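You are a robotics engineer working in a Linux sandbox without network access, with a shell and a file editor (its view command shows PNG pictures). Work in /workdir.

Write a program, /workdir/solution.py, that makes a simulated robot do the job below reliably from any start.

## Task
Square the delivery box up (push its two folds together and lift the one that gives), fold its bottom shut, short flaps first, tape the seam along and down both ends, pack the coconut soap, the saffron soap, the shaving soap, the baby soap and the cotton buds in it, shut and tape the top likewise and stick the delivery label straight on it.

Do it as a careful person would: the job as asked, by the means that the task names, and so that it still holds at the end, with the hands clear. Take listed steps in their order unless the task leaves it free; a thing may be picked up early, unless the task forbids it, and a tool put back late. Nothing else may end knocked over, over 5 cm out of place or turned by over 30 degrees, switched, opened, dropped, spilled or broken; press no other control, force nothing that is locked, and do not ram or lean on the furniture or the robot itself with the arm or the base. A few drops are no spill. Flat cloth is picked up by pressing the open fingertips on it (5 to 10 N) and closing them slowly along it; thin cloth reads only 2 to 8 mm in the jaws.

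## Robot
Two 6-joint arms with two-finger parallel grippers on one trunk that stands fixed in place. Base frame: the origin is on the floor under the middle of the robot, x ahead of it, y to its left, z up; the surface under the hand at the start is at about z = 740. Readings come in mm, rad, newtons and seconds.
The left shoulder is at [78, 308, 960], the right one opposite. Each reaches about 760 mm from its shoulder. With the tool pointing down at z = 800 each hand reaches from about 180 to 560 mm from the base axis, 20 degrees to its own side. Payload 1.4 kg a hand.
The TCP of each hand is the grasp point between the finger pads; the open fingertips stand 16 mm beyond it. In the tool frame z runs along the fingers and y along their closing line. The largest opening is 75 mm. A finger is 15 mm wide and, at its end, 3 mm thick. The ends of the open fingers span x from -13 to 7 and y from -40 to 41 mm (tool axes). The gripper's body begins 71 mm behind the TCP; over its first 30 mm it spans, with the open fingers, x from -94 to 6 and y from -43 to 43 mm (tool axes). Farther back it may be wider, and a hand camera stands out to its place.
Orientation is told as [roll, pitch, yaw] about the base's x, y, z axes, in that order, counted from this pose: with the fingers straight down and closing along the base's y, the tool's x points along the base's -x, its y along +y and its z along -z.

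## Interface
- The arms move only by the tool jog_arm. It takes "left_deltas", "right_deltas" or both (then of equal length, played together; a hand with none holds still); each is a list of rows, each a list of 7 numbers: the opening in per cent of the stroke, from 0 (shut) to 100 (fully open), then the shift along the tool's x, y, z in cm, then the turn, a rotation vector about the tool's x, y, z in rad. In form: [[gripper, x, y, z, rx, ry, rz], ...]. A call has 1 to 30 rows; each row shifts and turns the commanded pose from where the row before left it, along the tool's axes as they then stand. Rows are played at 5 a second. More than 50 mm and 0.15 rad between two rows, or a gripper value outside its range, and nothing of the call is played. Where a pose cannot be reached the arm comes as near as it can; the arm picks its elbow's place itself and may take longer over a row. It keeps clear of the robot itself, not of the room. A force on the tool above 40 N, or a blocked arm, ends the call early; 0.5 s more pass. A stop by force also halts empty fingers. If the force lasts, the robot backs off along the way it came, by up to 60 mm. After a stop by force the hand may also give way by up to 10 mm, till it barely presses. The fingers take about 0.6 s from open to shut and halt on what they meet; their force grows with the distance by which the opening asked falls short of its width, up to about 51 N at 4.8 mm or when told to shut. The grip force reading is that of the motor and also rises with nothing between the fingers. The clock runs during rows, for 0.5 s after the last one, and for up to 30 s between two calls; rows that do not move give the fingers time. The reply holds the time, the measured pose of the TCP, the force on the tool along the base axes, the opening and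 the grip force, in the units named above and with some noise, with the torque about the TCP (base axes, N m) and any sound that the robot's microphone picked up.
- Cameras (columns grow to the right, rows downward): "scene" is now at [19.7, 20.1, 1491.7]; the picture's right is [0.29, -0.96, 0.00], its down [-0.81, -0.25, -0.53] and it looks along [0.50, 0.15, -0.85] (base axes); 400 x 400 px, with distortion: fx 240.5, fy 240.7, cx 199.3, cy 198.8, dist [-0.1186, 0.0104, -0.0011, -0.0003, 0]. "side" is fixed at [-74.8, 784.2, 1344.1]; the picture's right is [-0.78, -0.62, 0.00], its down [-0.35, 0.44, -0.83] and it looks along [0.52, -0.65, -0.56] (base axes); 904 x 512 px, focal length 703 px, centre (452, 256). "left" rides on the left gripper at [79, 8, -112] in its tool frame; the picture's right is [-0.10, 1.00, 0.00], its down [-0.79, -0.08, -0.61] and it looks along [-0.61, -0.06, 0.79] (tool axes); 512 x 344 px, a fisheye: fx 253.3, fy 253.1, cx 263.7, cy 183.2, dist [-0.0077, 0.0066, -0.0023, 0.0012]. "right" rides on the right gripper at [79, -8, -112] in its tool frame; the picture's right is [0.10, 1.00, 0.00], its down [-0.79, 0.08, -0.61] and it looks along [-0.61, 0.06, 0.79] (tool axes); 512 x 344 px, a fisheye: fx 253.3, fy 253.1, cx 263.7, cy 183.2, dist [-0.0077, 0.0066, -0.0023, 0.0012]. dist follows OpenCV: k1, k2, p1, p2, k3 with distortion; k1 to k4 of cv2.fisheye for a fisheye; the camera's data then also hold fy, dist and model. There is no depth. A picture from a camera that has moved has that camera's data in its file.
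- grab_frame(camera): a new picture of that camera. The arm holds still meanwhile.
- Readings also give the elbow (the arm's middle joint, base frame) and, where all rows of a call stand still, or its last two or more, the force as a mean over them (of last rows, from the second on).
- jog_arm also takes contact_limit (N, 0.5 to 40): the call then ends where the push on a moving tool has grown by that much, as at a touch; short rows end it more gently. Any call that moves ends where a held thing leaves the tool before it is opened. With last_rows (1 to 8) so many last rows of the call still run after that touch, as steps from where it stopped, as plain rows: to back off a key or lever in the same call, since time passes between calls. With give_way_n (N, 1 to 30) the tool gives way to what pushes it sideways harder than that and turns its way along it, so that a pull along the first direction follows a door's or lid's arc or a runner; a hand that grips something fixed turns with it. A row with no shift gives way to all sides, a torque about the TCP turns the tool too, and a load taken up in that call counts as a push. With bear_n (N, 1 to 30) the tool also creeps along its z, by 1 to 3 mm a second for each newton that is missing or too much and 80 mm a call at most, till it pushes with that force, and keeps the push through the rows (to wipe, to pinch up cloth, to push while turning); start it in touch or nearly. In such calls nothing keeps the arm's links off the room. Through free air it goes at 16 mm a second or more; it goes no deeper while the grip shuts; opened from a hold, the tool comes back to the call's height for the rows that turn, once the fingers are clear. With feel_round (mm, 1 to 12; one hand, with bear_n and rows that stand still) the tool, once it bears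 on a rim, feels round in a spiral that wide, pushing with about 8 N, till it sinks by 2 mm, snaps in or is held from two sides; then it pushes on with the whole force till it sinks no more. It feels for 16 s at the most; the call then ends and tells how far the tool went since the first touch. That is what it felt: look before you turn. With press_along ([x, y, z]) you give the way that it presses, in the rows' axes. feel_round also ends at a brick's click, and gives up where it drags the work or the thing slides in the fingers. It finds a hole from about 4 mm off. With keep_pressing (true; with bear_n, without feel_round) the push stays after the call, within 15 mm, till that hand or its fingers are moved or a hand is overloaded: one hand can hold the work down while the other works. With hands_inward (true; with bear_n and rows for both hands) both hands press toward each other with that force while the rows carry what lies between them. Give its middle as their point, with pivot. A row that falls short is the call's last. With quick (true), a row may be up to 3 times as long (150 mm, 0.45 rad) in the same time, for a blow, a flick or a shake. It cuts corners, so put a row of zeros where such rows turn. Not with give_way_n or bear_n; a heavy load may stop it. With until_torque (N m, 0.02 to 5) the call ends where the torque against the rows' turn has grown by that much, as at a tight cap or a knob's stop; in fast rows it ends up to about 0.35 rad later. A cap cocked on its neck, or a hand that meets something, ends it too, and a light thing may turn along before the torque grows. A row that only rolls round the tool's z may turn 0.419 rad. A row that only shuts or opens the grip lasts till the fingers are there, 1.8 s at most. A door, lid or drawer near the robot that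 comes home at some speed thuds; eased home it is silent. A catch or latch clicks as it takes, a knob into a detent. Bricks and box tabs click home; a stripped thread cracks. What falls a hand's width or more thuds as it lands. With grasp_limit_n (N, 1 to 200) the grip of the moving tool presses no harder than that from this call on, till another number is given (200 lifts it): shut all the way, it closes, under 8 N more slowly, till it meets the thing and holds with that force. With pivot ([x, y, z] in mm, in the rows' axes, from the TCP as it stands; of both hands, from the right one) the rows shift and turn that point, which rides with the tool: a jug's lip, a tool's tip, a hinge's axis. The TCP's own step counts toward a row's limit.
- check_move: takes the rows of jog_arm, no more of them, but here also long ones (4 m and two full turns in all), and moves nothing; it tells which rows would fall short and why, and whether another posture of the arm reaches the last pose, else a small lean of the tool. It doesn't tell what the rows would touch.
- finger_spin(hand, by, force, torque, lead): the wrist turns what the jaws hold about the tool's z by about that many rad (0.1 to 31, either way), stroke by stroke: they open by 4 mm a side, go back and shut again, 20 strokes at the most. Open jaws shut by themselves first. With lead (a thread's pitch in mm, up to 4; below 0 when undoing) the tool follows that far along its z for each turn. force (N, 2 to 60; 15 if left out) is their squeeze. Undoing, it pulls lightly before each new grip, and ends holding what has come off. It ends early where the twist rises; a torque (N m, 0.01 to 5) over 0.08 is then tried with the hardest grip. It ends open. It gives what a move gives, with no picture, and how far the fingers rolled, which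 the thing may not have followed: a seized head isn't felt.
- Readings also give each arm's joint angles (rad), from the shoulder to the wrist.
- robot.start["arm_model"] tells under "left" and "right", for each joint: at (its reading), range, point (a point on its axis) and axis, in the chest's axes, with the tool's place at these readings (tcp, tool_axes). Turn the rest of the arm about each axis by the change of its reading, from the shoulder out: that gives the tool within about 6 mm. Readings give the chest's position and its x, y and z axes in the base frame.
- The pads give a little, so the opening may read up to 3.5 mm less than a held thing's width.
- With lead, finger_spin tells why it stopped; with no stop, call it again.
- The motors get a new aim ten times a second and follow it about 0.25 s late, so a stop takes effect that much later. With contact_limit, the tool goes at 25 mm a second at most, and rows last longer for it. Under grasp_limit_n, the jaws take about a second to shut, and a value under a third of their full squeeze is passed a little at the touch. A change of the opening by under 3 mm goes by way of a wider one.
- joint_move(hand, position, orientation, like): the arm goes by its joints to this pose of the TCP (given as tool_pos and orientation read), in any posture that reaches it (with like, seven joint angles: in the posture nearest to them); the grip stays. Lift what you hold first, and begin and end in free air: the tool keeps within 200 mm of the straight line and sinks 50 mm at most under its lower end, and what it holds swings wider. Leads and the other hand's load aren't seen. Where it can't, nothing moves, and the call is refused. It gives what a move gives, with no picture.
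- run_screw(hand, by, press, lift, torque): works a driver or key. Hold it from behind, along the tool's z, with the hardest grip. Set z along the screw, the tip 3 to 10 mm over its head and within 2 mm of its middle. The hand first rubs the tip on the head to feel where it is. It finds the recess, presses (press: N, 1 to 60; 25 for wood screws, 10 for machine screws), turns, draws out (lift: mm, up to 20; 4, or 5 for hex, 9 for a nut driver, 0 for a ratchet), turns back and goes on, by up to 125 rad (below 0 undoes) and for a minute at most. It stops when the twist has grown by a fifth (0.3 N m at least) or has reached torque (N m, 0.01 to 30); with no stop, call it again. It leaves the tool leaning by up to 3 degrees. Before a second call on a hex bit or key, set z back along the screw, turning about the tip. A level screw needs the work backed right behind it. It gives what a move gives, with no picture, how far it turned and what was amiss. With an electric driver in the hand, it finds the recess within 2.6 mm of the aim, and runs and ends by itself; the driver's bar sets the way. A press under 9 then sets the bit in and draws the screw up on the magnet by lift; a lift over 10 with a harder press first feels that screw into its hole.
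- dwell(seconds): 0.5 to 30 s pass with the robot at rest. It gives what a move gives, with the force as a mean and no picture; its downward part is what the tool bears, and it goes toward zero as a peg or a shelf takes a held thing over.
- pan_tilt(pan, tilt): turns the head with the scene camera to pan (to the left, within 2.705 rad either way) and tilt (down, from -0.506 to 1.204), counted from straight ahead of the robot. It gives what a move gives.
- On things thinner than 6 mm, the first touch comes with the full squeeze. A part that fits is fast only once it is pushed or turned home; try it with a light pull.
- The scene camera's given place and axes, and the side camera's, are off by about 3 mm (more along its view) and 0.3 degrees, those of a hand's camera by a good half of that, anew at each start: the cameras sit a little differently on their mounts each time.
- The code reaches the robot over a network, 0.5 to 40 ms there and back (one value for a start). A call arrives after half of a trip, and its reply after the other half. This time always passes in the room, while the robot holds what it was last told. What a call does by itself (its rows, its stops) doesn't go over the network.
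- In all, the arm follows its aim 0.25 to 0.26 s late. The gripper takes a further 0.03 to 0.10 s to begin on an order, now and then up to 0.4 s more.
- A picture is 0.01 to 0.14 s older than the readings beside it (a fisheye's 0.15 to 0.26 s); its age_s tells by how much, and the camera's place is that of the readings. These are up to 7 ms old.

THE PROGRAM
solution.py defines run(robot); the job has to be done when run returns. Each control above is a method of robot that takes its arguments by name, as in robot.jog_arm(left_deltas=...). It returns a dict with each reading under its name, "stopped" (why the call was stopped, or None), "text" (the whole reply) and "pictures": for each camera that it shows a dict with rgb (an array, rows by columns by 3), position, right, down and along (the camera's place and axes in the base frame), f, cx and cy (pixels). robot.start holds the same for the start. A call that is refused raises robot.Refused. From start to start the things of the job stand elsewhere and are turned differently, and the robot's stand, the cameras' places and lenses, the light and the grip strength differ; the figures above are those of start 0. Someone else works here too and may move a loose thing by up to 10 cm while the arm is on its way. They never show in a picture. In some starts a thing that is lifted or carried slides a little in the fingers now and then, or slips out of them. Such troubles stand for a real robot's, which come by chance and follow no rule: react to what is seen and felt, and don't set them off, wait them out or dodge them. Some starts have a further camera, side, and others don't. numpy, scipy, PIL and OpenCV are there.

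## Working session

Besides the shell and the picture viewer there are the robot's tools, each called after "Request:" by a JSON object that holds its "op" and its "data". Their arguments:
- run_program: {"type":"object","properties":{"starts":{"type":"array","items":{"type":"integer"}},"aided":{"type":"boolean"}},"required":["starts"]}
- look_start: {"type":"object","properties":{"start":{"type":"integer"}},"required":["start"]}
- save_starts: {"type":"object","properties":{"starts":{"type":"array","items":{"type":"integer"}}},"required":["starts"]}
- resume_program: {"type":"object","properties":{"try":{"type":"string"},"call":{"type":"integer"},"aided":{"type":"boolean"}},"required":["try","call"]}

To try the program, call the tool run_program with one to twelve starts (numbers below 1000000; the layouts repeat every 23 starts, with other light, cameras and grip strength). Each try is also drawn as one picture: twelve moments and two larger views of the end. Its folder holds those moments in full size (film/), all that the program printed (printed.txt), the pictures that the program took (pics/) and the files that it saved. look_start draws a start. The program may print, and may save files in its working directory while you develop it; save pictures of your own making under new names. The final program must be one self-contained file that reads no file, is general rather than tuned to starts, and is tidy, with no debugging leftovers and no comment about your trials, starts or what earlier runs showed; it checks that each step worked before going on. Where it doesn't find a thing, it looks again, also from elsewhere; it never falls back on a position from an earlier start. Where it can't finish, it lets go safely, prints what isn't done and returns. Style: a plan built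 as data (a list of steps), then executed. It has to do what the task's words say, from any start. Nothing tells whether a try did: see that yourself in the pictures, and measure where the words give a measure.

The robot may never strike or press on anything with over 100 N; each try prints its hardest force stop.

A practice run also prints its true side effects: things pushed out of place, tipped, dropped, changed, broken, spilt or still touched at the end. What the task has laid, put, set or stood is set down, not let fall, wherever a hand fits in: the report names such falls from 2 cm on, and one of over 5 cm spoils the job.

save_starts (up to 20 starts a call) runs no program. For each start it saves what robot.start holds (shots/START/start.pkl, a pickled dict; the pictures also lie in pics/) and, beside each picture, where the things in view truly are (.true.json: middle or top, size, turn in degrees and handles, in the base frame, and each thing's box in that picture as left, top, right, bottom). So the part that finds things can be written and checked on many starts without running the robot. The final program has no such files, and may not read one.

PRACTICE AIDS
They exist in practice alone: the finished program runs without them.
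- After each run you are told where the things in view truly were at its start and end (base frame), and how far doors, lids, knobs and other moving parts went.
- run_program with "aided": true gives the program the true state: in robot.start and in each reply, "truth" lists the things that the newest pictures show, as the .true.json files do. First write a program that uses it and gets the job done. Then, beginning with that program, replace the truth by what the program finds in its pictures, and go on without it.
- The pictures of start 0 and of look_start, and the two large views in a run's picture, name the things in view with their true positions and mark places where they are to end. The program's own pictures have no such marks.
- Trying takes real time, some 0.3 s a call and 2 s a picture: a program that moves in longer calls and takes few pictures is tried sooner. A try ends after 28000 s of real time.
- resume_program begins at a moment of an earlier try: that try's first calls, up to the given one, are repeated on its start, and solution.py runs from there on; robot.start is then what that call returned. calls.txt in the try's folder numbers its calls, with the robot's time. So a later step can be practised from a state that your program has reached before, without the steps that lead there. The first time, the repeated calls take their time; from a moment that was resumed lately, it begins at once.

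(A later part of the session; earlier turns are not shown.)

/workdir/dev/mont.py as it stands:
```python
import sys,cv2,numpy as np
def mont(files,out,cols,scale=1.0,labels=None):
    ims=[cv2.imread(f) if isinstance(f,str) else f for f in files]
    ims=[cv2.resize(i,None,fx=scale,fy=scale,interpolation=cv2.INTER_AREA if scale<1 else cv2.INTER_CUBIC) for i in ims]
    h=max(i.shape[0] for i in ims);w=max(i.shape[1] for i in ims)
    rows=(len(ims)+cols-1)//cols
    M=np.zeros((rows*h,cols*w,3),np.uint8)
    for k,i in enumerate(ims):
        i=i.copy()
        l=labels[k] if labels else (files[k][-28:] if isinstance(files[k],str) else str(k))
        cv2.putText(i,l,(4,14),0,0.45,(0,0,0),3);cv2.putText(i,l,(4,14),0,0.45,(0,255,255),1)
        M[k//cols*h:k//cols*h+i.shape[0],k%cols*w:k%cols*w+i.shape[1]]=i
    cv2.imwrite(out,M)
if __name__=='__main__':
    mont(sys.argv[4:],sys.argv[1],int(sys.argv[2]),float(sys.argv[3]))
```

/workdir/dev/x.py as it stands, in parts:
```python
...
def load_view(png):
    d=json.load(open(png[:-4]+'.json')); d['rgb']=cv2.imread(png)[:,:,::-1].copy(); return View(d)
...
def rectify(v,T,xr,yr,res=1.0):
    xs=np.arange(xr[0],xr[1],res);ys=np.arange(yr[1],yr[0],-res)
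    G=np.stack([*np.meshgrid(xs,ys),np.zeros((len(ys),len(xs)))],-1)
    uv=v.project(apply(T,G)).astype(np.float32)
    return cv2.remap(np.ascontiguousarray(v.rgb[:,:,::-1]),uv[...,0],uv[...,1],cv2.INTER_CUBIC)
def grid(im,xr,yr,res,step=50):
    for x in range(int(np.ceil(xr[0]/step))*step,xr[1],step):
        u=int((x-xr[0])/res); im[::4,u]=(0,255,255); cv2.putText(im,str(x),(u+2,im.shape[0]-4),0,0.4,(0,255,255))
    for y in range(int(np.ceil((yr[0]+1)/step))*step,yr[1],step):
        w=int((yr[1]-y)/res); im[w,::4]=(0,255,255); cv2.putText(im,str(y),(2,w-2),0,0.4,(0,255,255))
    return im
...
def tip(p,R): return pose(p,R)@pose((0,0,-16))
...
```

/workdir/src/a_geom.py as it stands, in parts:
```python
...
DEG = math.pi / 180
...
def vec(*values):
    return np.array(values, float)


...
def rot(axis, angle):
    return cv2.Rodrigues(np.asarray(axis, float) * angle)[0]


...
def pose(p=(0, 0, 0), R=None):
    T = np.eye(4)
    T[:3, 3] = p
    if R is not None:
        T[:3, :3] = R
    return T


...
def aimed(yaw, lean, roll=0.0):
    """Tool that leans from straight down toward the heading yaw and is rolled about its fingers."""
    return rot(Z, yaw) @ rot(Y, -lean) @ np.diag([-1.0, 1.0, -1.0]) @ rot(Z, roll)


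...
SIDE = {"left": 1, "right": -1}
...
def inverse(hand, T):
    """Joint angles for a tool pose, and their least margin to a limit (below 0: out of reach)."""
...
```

```bash
cd /workdir
cat > /tmp/t.py <<'E'
import sys; sys.path.insert(0,'/workdir/dev')
from x import *
ims=[]
for s in (0,14,15,17):
    v=load_view(f'shots/{s}/pics/000_side.png'); A=((-250,250),(-500,500),1.6)
    ims.append(grid(rectify(v,pose((0,0,893)),*A),*A,100))
mont(ims,'view/a.jpg',4)
# two-handed turn search
res=[]
for beta in (25,35,45,55):
  for psi in (40,50,60,70,80,90):
    for gam in (-90,-60,-30,0,30,60,90):
      worst=9
      for xc in (340,430,520):
       for h in SIDE:
        s=SIDE[h]
        for u in (0,.5,1):
            c=vec(xc,100+s*74,740+[104,165,122][int(u*2)])
            R=rot(Y,-(psi-90*u)*DEG)@rot(X,-s*(90-beta)*DEG)@aimed(0,0,s*(90+gam)*DEG)
            if gam not in (0,): continue
            m=max(inverse(h,tip(c,R))[1],-9); m2=inverse(h,tip(c,R@rot(Z,np.pi)))[1]
            res.append((beta,psi,xc,h,u,m,m2))
for beta in (25,35,45,55):
  for psi in (40,50,60,70,80,90):
    print(beta,psi,[[round(float(min(r[k] for r in res if r[:4]==(beta,psi,xc,h))),2) for xc in (340,430,520)] for h in SIDE for k in (5,6)])
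E
python3 /tmp/t.py
```

```text
25 40 [[-0.12, -0.51, -0.76], [0.07, -0.21, -0.74], [0.26, 0.24, -0.54], [-0.75, -0.43, -0.22]]
25 50 [[0.04, -0.27, -0.63], [0.2, -0.06, -0.62], [0.2, 0.31, -0.28], [-0.69, -0.43, -0.24]]
25 60 [[0.07, -0.04, -0.51], [0.23, 0.1, -0.34], [-0.03, 0.24, -0.02], [-0.62, -0.4, -0.24]]
25 70 [[-0.21, 0.18, -0.38], [0.2, 0.25, -0.08], [-0.26, 0.04, 0.25], [-0.55, -0.36, -0.22]]
25 80 [[-0.75, -0.22, 0.1], [-0.1, 0.15, 0.16], [-0.46, -0.15, 0.13], [-0.47, -0.31, -0.19]]
25 90 [[-1.12, -0.57, -0.18], [-0.59, -0.21, 0.12], [-0.62, -0.32, -0.03], [-0.44, -0.25, -0.14]]
35 40 [[-0.14, -0.7, -0.92], [0.03, -0.28, -0.73], [0.34, -0.15, -0.99], [-0.31, -0.15, -0.35]]
35 50 [[0.04, -0.31, -0.68], [0.17, -0.09, -0.6], [0.37, 0.22, -0.7], [-0.34, -0.15, -0.13]]
35 60 [[-0.04, -0.05, -0.47], [0.28, 0.09, -0.47], [0.13, 0.35, -0.39], [-0.35, -0.17, -0.05]]
35 70 [[-0.59, 0.02, -0.34], [0.06, 0.29, -0.08], [-0.14, 0.1, -0.08], [-0.34, -0.17, -0.06]]
35 80 [[-1.07, -0.38, 0.01], [-0.38, -0.02, 0.2], [-0.4, -0.13, 0.13], [-0.37, -0.16, -0.05]]
35 90 [[-1.32, -0.69, -0.28], [-0.77, -0.34, 0.0], [-0.61, -0.33, -0.06], [-0.54, -0.21, -0.03]]
45 40 [[-0.19, -0.73, -1.07], [-0.03, -0.38, -0.72], [0.22, -0.44, -1.32], [-0.22, -0.08, -0.69]]
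45 50 [[-0.0, -0.4, -0.81], [0.13, -0.16, -0.6], [0.43, -0.17, -1.02], [-0.2, -0.07, -0.45]]
45 60 [[-0.11, -0.08, -0.52], [0.14, 0.05, -0.47], [0.33, 0.16, -0.7], [-0.2, -0.06, -0.19]]
45 70 [[-0.84, -0.07, -0.33], [-0.18, 0.19, -0.15], [0.01, 0.19, -0.37], [-0.22, -0.08, 0.02]]
45 80 [[-1.28, -0.48, -0.06], [-0.62, -0.16, 0.17], [-0.29, -0.08, -0.03], [-0.39, -0.08, 0.01]]
45 90 [[-1.46, -0.8, -0.35], [-0.97, -0.47, -0.11], [-0.55, -0.32, -0.06], [-0.6, -0.28, 0.01]]
55 40 [[-0.24, -0.73, -1.21], [-0.1, -0.51, -0.8], [-0.14, -0.74, -1.59], [-0.19, -0.49, -0.99]]
55 50 [[-0.03, -0.61, -0.94], [0.08, -0.24, -0.6], [0.18, -0.46, -1.3], [-0.19, -0.07, -0.74]]
55 60 [[-0.12, -0.14, -0.62], [0.03, -0.0, -0.47], [0.44, -0.15, -0.98], [-0.17, -0.04, -0.46]]
55 70 [[-0.86, -0.08, -0.33], [-0.42, 0.08, -0.33], [0.21, 0.17, -0.64], [-0.16, -0.04, -0.17]]
55 80 [[-1.32, -0.53, -0.1], [-0.88, -0.29, 0.07], [-0.14, 0.01, -0.28], [-0.36, -0.08, 0.04]]
55 90 [[-1.49, -0.85, -0.4], [-1.18, -0.6, -0.21], [-0.45, -0.26, -0.04], [-0.63, -0.32, -0.04]]
```

View /workdir/view/a.jpg

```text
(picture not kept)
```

```bash
cd /workdir && ls && ls dev src runs && cat solution.py
```

```text
dev
pics
runs
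shots
solution.py
src
start0
view
dev:
__pycache__
cal1.pkl
cal1.py
cal2.py
cal3.py
cal4.py
cal5.py
ck_gun.pkl
ck_sq.pkl
ck_sq120.pkl
ck_sq90.pkl
exp_held.py
layouts.pkl
mont.py
truth.py
x.py

runs:
003_start0
004_start4
004_start8
005_start4
006_start4
007_start4
008_start4
009_start4
010_start4

src:
__pycache__
a_geom.py
b_model.py
import sys; sys.path.insert(0,'/workdir/dev')
from x import *
def run(robot):
    b=Bot(robot); cal4(); b.load('sq')
    c=vec(420,130,740)
    def P(h,out,z,tilt): return tip(c+[0,SIDE[h]*out,z],rot(X,-SIDE[h]*tilt*DEG)@aimed(0,0))
    def ang():
        b.truth={}; b.look('side'); t=b.truth
        return [t[n]['now'] if 'back' not in n else 180-t[n]['now'] for n in t if n.endswith('wall')][0]
    tgo(b,step=6,left=P('left',182,-3,25),right=P('right',177,-3,25))
    print('table',tipof(b,'left'),tipof(b,'right'))


    zl,zr,tl,tr=2,7,25,25
    tgo(b,step=6,left=P('left',178,zl,tl),right=P('right',176,zr,tr))

    def at(a,f,down=0):
        half=(200+140*np.cos(a*DEG))/2-1
        return dict(left=(P('left',half,zl,25+max(0,a-20)*0.33),-Y*f-Z*down),right=(P('right',half,2+140*np.sin(a*DEG),25+max(0,a-20)*0.2),Y*f-Z*down))
    def arc(L,step=6):
        W=[at(*w) for w in L]; tgo(b,step=step,turn=0.04,**{h:[w[h] for w in W] for h in SIDE})
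        l,r=tipof(b,'left'),tipof(b,'right'); print(b.last['t'],L[-1],l.round(1),r.round(1),b.F('left'),b.F('right'),ang())
    arc([(2.2,0),(2.2,3),(2.2,25)])
    arc([(6,25),(12,22)])
    arc([(20,16),(30,12)])
    arc([(40,10),(50,9,1),(60,8,2)])
    arc([(70,7,2),(80,6,2),(90,5,2)]); b.save('sq90')
    arc([(90,0,2)]);arc([(80,0,2),(70,0,2)]);arc([(60,0,1),(50,0,0)])
    arc([(60,4,2),(70,7,2),(80,6,2),(90,5,2),(100,5,3),(110,5,3),(120,5,4)]); b.save('sq120')
    arc([(120,0,2),(110,0,2),(100,0,2)]);arc([(90,0,1),(80,0,0),(70,0,-1)])
    b.call('dwell',seconds=10); print(ang())
```

```bash
cd /workdir && cat src/a_geom.py src/b_model.py
```

```text
import math

import cv2
import numpy as np
from scipy import ndimage
from scipy.optimize import least_squares
from scipy.spatial.transform import Rotation

# ----------------------------------------------------------------------------------------------
# Geometry (mm and rad; poses are 4 x 4 matrices in the base frame)
# ----------------------------------------------------------------------------------------------

X, Y, Z = np.eye(3)
DEG = math.pi / 180
TABLE = 740.0


def vec(*values):
    return np.array(values, float)


def unit(v):
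    v = np.asarray(v, float)
    return v / np.linalg.norm(v)


def rot(axis, angle):
    return cv2.Rodrigues(np.asarray(axis, float) * angle)[0]


def rotvec(R):
    return Rotation.from_matrix(R[:3, :3]).as_rotvec()


def pose(p=(0, 0, 0), R=None):
    T = np.eye(4)
    T[:3, 3] = p
    if R is not None:
        T[:3, :3] = R
    return T


def inv(T):
    return pose(-T[:3, :3].T @ T[:3, 3], T[:3, :3].T)


def apply(T, points):
    return np.asarray(points, float) @ T[:3, :3].T + T[:3, 3]


def shifted(T, by):
    return pose(T[:3, 3] + by, T[:3, :3])


def turn_about(point, axis, angle):
    R = rot(axis, angle)
    return pose(point - R @ point, R)


def blend(A, B, s):
    turn = rotvec(A[:3, :3].T @ B[:3, :3])
    return pose(A[:3, 3] + s * (B[:3, 3] - A[:3, 3]), A[:3, :3] @ rot(turn, s))


def apart(A, B):
    """Distance and angle between two poses."""
    return np.linalg.norm(A[:3, 3] - B[:3, 3]), np.linalg.norm(rotvec(A[:3, :3].T @ B[:3, :3]))


def wrap(angle, period=2 * math.pi):
    return (angle + period / 2) % period - period / 2


def heading(v):
    return math.atan2(v[1], v[0])


def level(angle):
    return vec(math.cos(angle), math.sin(angle), 0)


def flat_pose(x, y, yaw, z=TABLE):
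    return pose((x, y, z), rot(Z, yaw))


def tool_axes(fingers, closing):
    """Tool orientation from the fingers' direction and, roughly, their closing line."""
    z = unit(fingers)
    x = unit(np.cross(closing, z))
    return np.column_stack([x, np.cross(z, x), z])


def aimed(yaw, lean, roll=0.0):
    """Tool that leans from straight down toward the heading yaw and is rolled about its fingers."""
    return rot(Z, yaw) @ rot(Y, -lean) @ np.diag([-1.0, 1.0, -1.0]) @ rot(Z, roll)


# ----------------------------------------------------------------------------------------------
# Arm kinematics
# ----------------------------------------------------------------------------------------------

SIDE = {"left": 1, "right": -1}
JOINT_AXES = (Z, Y, Y, Y, Z, X)
JOINT_ZERO = vec(0, 0, math.pi / 2, 0, 0, 0)
LINKS = (vec(20, 0, 0), vec(0, 0, 264), vec(245, 0, 60), vec(74, 0, 0), vec(0, 0, 0), vec(166.3, 0, -44))
TOOL_IN_WRIST = np.column_stack([-Z, Y, X])
JOINT_LOW = vec(-2.58, -1.535, 0.035, -1.535, -1.535, -2.059)
JOINT_HIGH = vec(2.58, 2.059, 3.054, 1.535, 1.535, 2.059)


def arm_base(hand):
    return vec(60, 300 * SIDE[hand], 960)


def joints_from_reading(hand, a):
    s = SIDE[hand]
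    return vec(-s * a[0], a[1], a[3], a[4], s * (a[5] - math.pi / 2), -s * a[6])


def joints_as_reading(hand, q):
    s = SIDE[hand]
    return [float(a) for a in (-s * q[0], q[1], 0, q[2], q[3], s * q[4] + math.pi / 2, -s * q[5])]


def chain(hand, q):
    """Tool pose, and each joint's point, axis and link orientation."""
    p, R, points, axes, frames = arm_base(hand), np.eye(3), [], [], []
    for axis, angle, link in zip(JOINT_AXES, q - JOINT_ZERO, LINKS):
        points.append(p)
        axes.append(R @ axis)
        R = R @ rot(axis, angle)
        frames.append(R)
        p = p + R @ link
    return pose(p, R @ TOOL_IN_WRIST), np.array(points), np.array(axes), frames


def forward(hand, q):
    return chain(hand, q)[0]


def jacobian(hand, q):
    T, points, axes, _ = chain(hand, q)
    return np.vstack([np.cross(axes, T[:3, 3] - points).T, axes.T])


def inverse(hand, T):
    """Joint angles for a tool pose, and their least margin to a limit (below 0: out of reach)."""
    R = T[:3, :3] @ TOOL_IN_WRIST.T
    wrist = T[:3, 3] - R @ LINKS[5] - arm_base(hand)
    q1 = heading(wrist)
    M = rot(Z, -q1) @ R
    pitch = math.atan2(-M[2, 0], M[0, 0])
    q5 = math.asin(max(-1.0, min(1.0, M[1, 0])))
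    q6 = math.atan2(-M[1, 2], M[1, 1])
    out = math.hypot(wrist[0], wrist[1]) - LINKS[0][0] - LINKS[3][0] * math.cos(pitch)
    up = wrist[2] + LINKS[3][0] * math.sin(pitch)
    upper, fore, span = LINKS[1][2], math.hypot(LINKS[2][0], LINKS[2][2]), math.hypot(out, up)
    bend = math.acos(max(-1.0, min(1.0, (span ** 2 - upper ** 2 - fore ** 2) / (2 * upper * fore))))
    q2 = math.atan2(out, up) - math.atan2(fore * math.sin(bend), upper + fore * math.cos(bend))
    q3 = bend + math.atan2(LINKS[2][2], LINKS[2][0])
    q = vec(q1, q2, q3, wrap(pitch - q2 - q3 + math.pi / 2), q5, q6)
    margin = min((q - JOINT_LOW).min(), (JOINT_HIGH - q).min(), (upper + fore - 3 - span) / 100)
    return q, margin


# ----------------------------------------------------------------------------------------------
# Cameras
# ----------------------------------------------------------------------------------------------

class View:
    """A picture with its lens and its camera's pose."""

    def __init__(self, data):
        self.rgb = np.asarray(data["rgb"])
        self.height, self.width = self.rgb.shape[:2]
        axes = np.column_stack([data["right"], data["down"], data["along"]])
        self.pose = pose(data["position"], Rotation.from_matrix(axes).as_matrix())
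        self.focal = vec(data["f"], data.get("fy", data["f"]))
        self.centre = vec(data["cx"], data["cy"])
        self.model = data.get("model", "pinhole")
        self.dist = np.asarray(data.get("dist", np.zeros(5)), float)
        self.hidden = None

    def _distort(self, x, y):
        k1, k2, p1, p2, k3 = self.dist
        r2 = x * x + y * y
        gain = 1 + r2 * (k1 + r2 * (k2 + r2 * k3))
        return (x * gain + 2 * p1 * x * y + p2 * (r2 + 2 * x * x),
                y * gain + p1 * (r2 + 2 * y * y) + 2 * p2 * x * y)

    def _fisheye_gain(self, angle):
        a2 = angle * angle
        return 1 + a2 * (self.dist[0] + a2 * (self.dist[1] + a2 * (self.dist[2] + a2 * self.dist[3])))

    def pixels(self, local):
        """Pixels of points given in the camera's own frame."""
        x, y, z = local[..., 0], local[..., 1], local[..., 2]
        if self.model == "fisheye":
            r = np.maximum(np.hypot(x, y), 1e-9)
            angle = np.minimum(np.arctan2(r, z), 1.8)
            scale = angle * self._fisheye_gain(angle) / r
            u, v = x * scale, y * scale
        else:
            z = np.maximum(z, 1e-3)
            u, v = self._distort(np.clip(x / z, -3, 3), np.clip(y / z, -3, 3))
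        return np.stack([u, v], -1) * self.focal + self.centre

    def project(self, points):
        return self.pixels(apply(inv(self.pose), points))

    def local_rays(self, pixels):
        n = (np.asarray(pixels, float) - self.centre) / self.focal
        u, v = n[..., 0], n[..., 1]
        if self.model == "fisheye":
            r = np.maximum(np.hypot(u, v), 1e-9)
            angle = r
            for _ in range(5):
                angle = r / self._fisheye_gain(angle)
            return np.stack([u / r * np.sin(angle), v / r * np.sin(angle), np.cos(angle)], -1)
        x, y = u, v
        for _ in range(15):
            du, dv = self._distort(x, y)
            x, y = x + u - du, y + v - dv
        rays = np.stack([x, y, np.ones_like(x)], -1)
        return rays / np.linalg.norm(rays, axis=-1, keepdims=True)

    def rays(self, pixels):
        return self.local_rays(pixels) @ self.pose[:3, :3].T

    def on_level(self, pixels, z):
        """Where the pixels' rays meet the level plane at height z."""
        rays, eye = self.rays(pixels), self.pose[:3, 3]
        return eye + rays * ((z - eye[2]) / np.minimum(rays[..., 2:], -1e-6))

    def usable(self, pixels, border=3):
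        u, v = pixels[..., 0], pixels[..., 1]
        ok = (u >= border) & (v >= border) & (u < self.width - 1 - border) & (v < self.height - 1 - border)
        if self.model == "fisheye":
            ok &= np.hypot(u - self.centre[0], v - self.centre[1]) < 1.03 * self.focal[0]
        if self.hidden is not None:
            ok &= ~self.hidden[np.where(ok, v, 0).astype(int), np.where(ok, u, 0).astype(int)]
        return ok
from a_geom import *

# ----------------------------------------------------------------------------------------------
# Shapes made of blocks: a block is a pair of its middle's pose and its half sizes
# ----------------------------------------------------------------------------------------------

CARD = 3.6
LENGTH, WIDTH = 200.0, 140.0
HALF_HEIGHT = {"front": 50.6, "right": 47.0, "back": 50.6, "left": 47.0}
FLAP = 71.3
WALLS = ("front", "right", "back", "left")
FLAT = 2.2 * DEG


def block(T, low, high):
    low, high = vec(*low), vec(*high)
    return T @ pose((low + high) / 2), np.abs(high - low) / 2


def wall_frames(corner):
    """Each wall's inner face (x along it, y inward, z toward the top) about the box's middle."""
    along, across = X * LENGTH / 2, level(corner) * WIDTH / 2
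    return {"front": pose(-across), "right": pose(along, rot(Z, corner)),
            "back": pose(across, rot(Z, math.pi)), "left": pose(-along, rot(Z, corner + math.pi))}


def carton(T, corner=90 * DEG, flaps=None):
    """Blocks of the box at pose T; flaps maps (wall, +1 top or -1 bottom) to the inward fold."""
    blocks = {}
    for name, frame in wall_frames(corner).items():
        half, high = (LENGTH if name in ("front", "back") else WIDTH) / 2, HALF_HEIGHT[name]
        blocks[name] = block(T @ frame, (-half - 1, -CARD, -high), (half + 1, 0, high))
        for end in (1, -1):
            fold = (flaps or {}).get((name, end), 0.0)
            hinge = T @ frame @ pose((0, -CARD / 2, end * high), rot(X, -end * fold))
            blocks[name, end] = block(hinge, (2.3 - half, -CARD / 2, 0), (half - 2.3, CARD / 2, end * FLAP))
    return blocks


def ray_depths(blocks, eye, rays):
    """How far along each ray the nearest block is met (infinite where none is)."""
    nearest = np.full(rays.shape[:-1], np.inf)
    for T, half in blocks:
        origin = (eye - T[:3, 3]) @ T[:3, :3]
        slope = 1 / (rays @ T[:3, :3] + 1e-12)
        a, b = (-half - origin) * slope, (half - origin) * slope
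        enter, leave = np.minimum(a, b).max(-1), np.maximum(a, b).min(-1)
        nearest = np.where((enter < leave) & (enter > 0) & (enter < nearest), enter, nearest)
    return nearest


def sample(image, pixels):
    """The image's values at fractional pixels, for an array of any shape."""
    flat = pixels.reshape(-1, 2).astype(np.float32)
    count = len(flat)
    flat = np.resize(flat, (count // 1000 + 1, 1000, 2))
    values = cv2.remap(image, flat, None, cv2.INTER_LINEAR, borderMode=cv2.BORDER_REPLICATE)
    return values.reshape((-1,) + image.shape[2:])[:count].reshape(pixels.shape[:-1] + image.shape[2:])


class Outline:
    """Points on the visible rims of a shape, each tied to its block, with outward normals in the picture."""

    def __init__(self, view, blocks, screens=(), spacing=7.0):
        eye, owner, local, tangent = view.pose[:3, 3], [], [], []
        for index, (T, half) in enumerate(blocks):
            seen = (eye - T[:3, 3]) @ T[:3, :3]
            for a, b, c in ((0, 1, 2), (1, 2, 0), (2, 0, 1)):
                count = int(2 * half[a] / spacing)
                for sb, sc in ((1, 1), (1, -1), (-1, 1), (-1, -1)):
                    if count and (sb * seen[b] > half[b]) != (sc * seen[c] > half[c]):
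                        points = np.zeros((count, 3))
                        points[:, a] = (np.arange(count) + 0.5) * 2 / count - 1
                        points[:, b], points[:, c] = sb, sc
                        owner += [index] * count
                        local += list(points)
                        tangent += [T[:3, a]] * count
        self.owner, self.local = np.array(owner, int), np.reshape(local, (-1, 3))
        points = self.points(blocks)
        self.pixels = view.project(points)
        along = view.project(points + np.reshape(tangent, (-1, 3))) - self.pixels
        scale = np.linalg.norm(along, axis=1)
        self.normals = np.column_stack([along[:, 1], -along[:, 0]]) / np.maximum(scale, 1e-9)[:, None]
        inward = view.project(self.points(blocks, 0.99)) - self.pixels
        self.normals *= np.where((inward * self.normals).sum(1) > 0, -1, 1)[:, None]
        depth = np.linalg.norm(points - eye, axis=1)
        free = ray_depths(list(blocks) + list(screens), eye, (points - eye) / depth[:, None]) > depth - 0.5
        self.behind = ray_depths(blocks, eye, view.rays(self.pixels + 1.0 * self.normals)) - depth
        self.outer = np.isinf(self.behind)
        for out in (2.5, 4.0, 6.0):
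            self.outer &= np.isinf(ray_depths(blocks, eye, view.rays(self.pixels + out * self.normals)))
        self.keep(free & view.usable(self.pixels) & (scale * spacing > 1.0))

    def points(self, blocks, shrink=1.0):
        poses, halves = np.array([b[0] for b in blocks])[self.owner], np.array([b[1] for b in blocks])[self.owner]
        return np.einsum("nij,nj->ni", poses[:, :3, :3], self.local * halves * shrink) + poses[:, :3, 3]

    def keep(self, chosen):
        for name in ("owner", "local", "pixels", "normals", "behind", "outer"):
            setattr(self, name, getattr(self, name)[chosen])
        return self
```

```bash
cd /workdir && cat dev/x.py dev/truth.py dev/mont.py
```

```text
"""experiment helpers (development only)"""
import sys,json,pickle,os,glob
sys.path.insert(0,'/workdir/src')
from a_geom import *
np.set_printoptions(precision=2,suppress=True,linewidth=200)
def load_view(png):
    d=json.load(open(png[:-4]+'.json')); d['rgb']=cv2.imread(png)[:,:,::-1].copy(); return View(d)
class Bot:
    def __init__(s,robot,cmd=None):
        s.r=robot; s.last=robot.start; s.n=0; s.log=[]
        s.cmd={h:s.meas(h) for h in SIDE}; s.grip={h:100. for h in SIDE}
        s.truth={t['name']:t for t in robot.start.get('truth',[])}
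    def save(s,name,**kw):
        pickle.dump(dict(cmd=s.cmd,grip=s.grip,n=s.n,kw=kw),open(f'/workdir/dev/ck_{name}.pkl','wb')); print('CK',name,os.path.basename(os.getcwd()),s.n)
    def load(s,name):
        d=pickle.load(open(f'/workdir/dev/ck_{name}.pkl','rb')); s.cmd=d['cmd'];s.grip=d['grip'];s.n=d['n']; return d['kw']
    def meas(s,h):
        return pose(s.last[h+'_tool_pos'],Rotation.from_euler('xyz',s.last[h+'_orientation']).as_matrix()@np.diag([-1.,1,-1]))
    def q(s,h): return joints_from_reading(h,s.last[h+'_joint angles'])
    def F(s,h): return np.array(s.last[h+'_wrist_force'])
    def call(s,name,**kw):
        r=getattr(s.r,name)(**kw); s.n+=1
        if 't' in r:
            s.last=r
        for t in r.get('truth',[]): s.truth[t['name']]=t
        odd=[l for l in r['text'].split('\n') if not l.startswith(('t:','left_','right_','chest','head','taken')) and 'joints allow' not in l]
        if odd or r['stopped']: print('!',s.n,name,r['stopped'],odd)
        return r
    def rec(s,**kw):
        s.log.append(dict(n=s.n,cmd={h:s.cmd[h].copy() for h in SIDE},last={k:v for k,v in s.last.items() if k not in('pictures','truth','text')},**kw)); pickle.dump(s.log,open('log.pkl','wb'))
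    def look(s,c):
        r=s.call('grab_frame',camera=c); s.rec(cam=c,pic=r['pictures'][c],truth=r.get('truth')); return View(r['pictures'][c])
    def play(s,paths,**kw):
        """paths: hand -> list of (T,grip)"""
        n=max(len(p) for p in paths.values())
        for i in range(0,n,30):
            a={}
            for h,p in paths.items():
                rows=[]
                for k in range(i,min(n,i+30)):
                    T,g=p[min(k,len(p)-1)]; D=inv(s.cmd[h])@T
                    rows.append([float(g),*map(float,D[:3,3]/10),*map(float,rotvec(D))]); s.cmd[h]=T; s.grip[h]=g
                a[h+'_deltas']=rows
            r=s.call('jog_arm',**a,**kw)
            if r['stopped'] or 'out of reach' in r['text']:
                for h in paths: s.cmd[h]=s.meas(h)
                s.rec(); return False
            s.rec()
        return True
    def go(s,step=25,turn=0.12,grip=None,joint=False,kw={},**t):
        t={h:([v] if isinstance(v,np.ndarray) else list(v)) for h,v in t.items()}
        paths={h:[] for h in t}; cur={h:s.cmd[h] for h in t}
        for k in range(max(map(len,t.values()))):
            nxt={h:t[h][min(k,len(t[h])-1)] for h in t}
            for h in t:
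                q,m=inverse(h,nxt[h])
                if m<0: print('UNREACHABLE',h,q,m)
            f={h:((lambda u,a=inverse(h,cur[h])[0],b=inverse(h,nxt[h])[0],h=h:forward(h,a+u*(b-a))) if joint else (lambda u,a=cur[h],b=nxt[h]:blend(a,b,u))) for h in t}
            n=1
            for h in t:
                P=[f[h](u) for u in np.linspace(0,1,11)]
                d=np.array([apart(a,b) for a,b in zip(P,P[1:])]).max(0)*10
                n=max(n,int(np.ceil(max(d[0]/step,d[1]/turn)-1e-6)))
            for h in t:
                g=s.grip[h] if grip is None else (grip.get(h,s.grip[h]) if isinstance(grip,dict) else grip)
                paths[h]+=[(f[h]((i+1)/n),g) for i in range(n)]
            cur=nxt
        return s.play(paths,**kw)
    def setgrip(s,kw={},**g): return s.play({h:[(s.cmd[h],v)]*2 for h,v in g.items()},**kw)
    def box(s):
        o=[]
        for n,t in sorted(s.truth.items()):
            if n=='delivery box': o.append(f"box {t['centre']} yaw {t['yaw']} tilt {t['tilt']}")
            elif n.startswith('delivery box') and 'now' in t: o.append(''.join(w[0] for w in n.split()[2:])+f"={t['now']:.0f}")
        return ' '.join(o)
def rectify(v,T,xr,yr,res=1.0):
    xs=np.arange(xr[0],xr[1],res);ys=np.arange(yr[1],yr[0],-res)
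    G=np.stack([*np.meshgrid(xs,ys),np.zeros((len(ys),len(xs)))],-1)
    uv=v.project(apply(T,G)).astype(np.float32)
    return cv2.remap(np.ascontiguousarray(v.rgb[:,:,::-1]),uv[...,0],uv[...,1],cv2.INTER_CUBIC)
def grid(im,xr,yr,res,step=50):
    for x in range(int(np.ceil(xr[0]/step))*step,xr[1],step):
        u=int((x-xr[0])/res); im[::4,u]=(0,255,255); cv2.putText(im,str(x),(u+2,im.shape[0]-4),0,0.4,(0,255,255))
    for y in range(int(np.ceil((yr[0]+1)/step))*step,yr[1],step):
        w=int((yr[1]-y)/res); im[w,::4]=(0,255,255); cv2.putText(im,str(y),(2,w-2),0,0.4,(0,255,255))
    return im
from mont import mont
CAL={}
def to_read(h,T):
    dq,D=CAL[h]; return forward(h,inverse(h,T@inv(D))[0]-dq)
def to_true(h,T):
    dq,D=CAL[h]; return forward(h,inverse(h,T)[0]+dq)@D
def tgo(b,**k):
    for h in SIDE:
        if h in k:
            L=[k[h]] if isinstance(k[h],np.ndarray) else k[h]
            for T in L:
                q,m=inverse(h,T)
                if m<0: print('UNREACH true',h,q,m)
            k[h]=[to_read(h,T) for T in L]
    return b.go(**k)
PARK={h:pose((230,SIDE[h]*520,1030),aimed(SIDE[h]*0.9,0.5)) for h in SIDE}
COMP=1/vec(90,90,90,10,10,9)
LOAD={h:None for h in SIDE}
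def setcal(h,dq,b):
    B=pose(arm_base(h)); CAL[h]=(vec(*dq)*DEG,B@pose(b[:3],rot(vec(*b[3:],0)*DEG,1))@inv(B))
def cal4():
    setcal('left',(0.24,0.5,-0.04,-2.65,-0.09,-0.25),(-11.8,-1,-0.55,0.29,-0.72))
    setcal('right',(-0.17,0.63,-0.09,-2.1,0.6,-4.1),(-9.7,0.8,-0.24,-0.15,-0.65))
def to_read(h,T):
    F=None
    if isinstance(T,tuple): T,F,at=(*T,vec(0,0,12))[:3]
    dq,B=CAL[h]; q,m=inverse(h,inv(B)@T); W=np.zeros(6)
    if F is not None: W+=np.r_[F,np.cross(T[:3,:3]@at,F)]/1000
    if LOAD[h]: F=Z*LOAD[h][0]; W+=np.r_[F,np.cross(T[:3,:3]@LOAD[h][1],F)]/1000
    if m<0: print('UNREACH true',h,q,m)
    return forward(h,q-dq+COMP*(jacobian(h,q).T@W))
def to_true(h,T):
    dq,B=CAL[h]; return B@forward(h,inverse(h,T)[0]+dq)
def tgo(b,**k):
    for h in SIDE:
        if h in k: k[h]=[to_read(h,T) for T in (k[h] if isinstance(k[h],list) else [k[h]])]
    return b.go(**k)
def tip(p,R): return pose(p,R)@pose((0,0,-16))
def tipof(b,h): return apply(to_true(h,b.meas(h)),[0,0,16])
def sheet(run,cam='side',crop=None,cols=4,scale=1,sel=slice(None),out='view/a.jpg'):
    F=sorted(glob.glob(f'/workdir/runs/{run}*/pics/*_{cam}.png'))[1:][sel]
    ims=[cv2.imread(f) for f in F]
    if crop: ims=[i[crop[1]:crop[3],crop[0]:crop[2]] for i in ims]
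    mont(ims,'/workdir/'+out,cols,scale,[os.path.basename(f)[:-4] for f in F])
import json,glob,sys
def truth(s):
    d={}
    for f in sorted(glob.glob(f'/workdir/shots/{s}/pics/000_*.true.json')):
        for t in json.load(open(f))['things']:
            t=dict(t); t.pop('box',None); d[t['name']]=t
    return d
if __name__=='__main__':
    for s in sys.argv[1:]:
        print('---',s)
        for n,t in sorted(truth(s).items()):
            print(n,{k:v for k,v in t.items() if k!='name'})
import sys,cv2,numpy as np
def mont(files,out,cols,scale=1.0,labels=None):
    ims=[cv2.imread(f) if isinstance(f,str) else f for f in files]
    ims=[cv2.resize(i,None,fx=scale,fy=scale,interpolation=cv2.INTER_AREA if scale<1 else cv2.INTER_CUBIC) for i in ims]
    h=max(i.shape[0] for i in ims);w=max(i.shape[1] for i in ims)
    rows=(len(ims)+cols-1)//cols
    M=np.zeros((rows*h,cols*w,3),np.uint8)
    for k,i in enumerate(ims):
        i=i.copy()
        l=labels[k] if labels else (files[k][-28:] if isinstance(files[k],str) else str(k))
        cv2.putText(i,l,(4,14),0,0.45,(0,0,0),3);cv2.putText(i,l,(4,14),0,0.45,(0,255,255),1)
        M[k//cols*h:k//cols*h+i.shape[0],k%cols*w:k%cols*w+i.shape[1]]=i
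    cv2.imwrite(out,M)
if __name__=='__main__':
    mont(sys.argv[4:],sys.argv[1],int(sys.argv[2]),float(sys.argv[3]))
```

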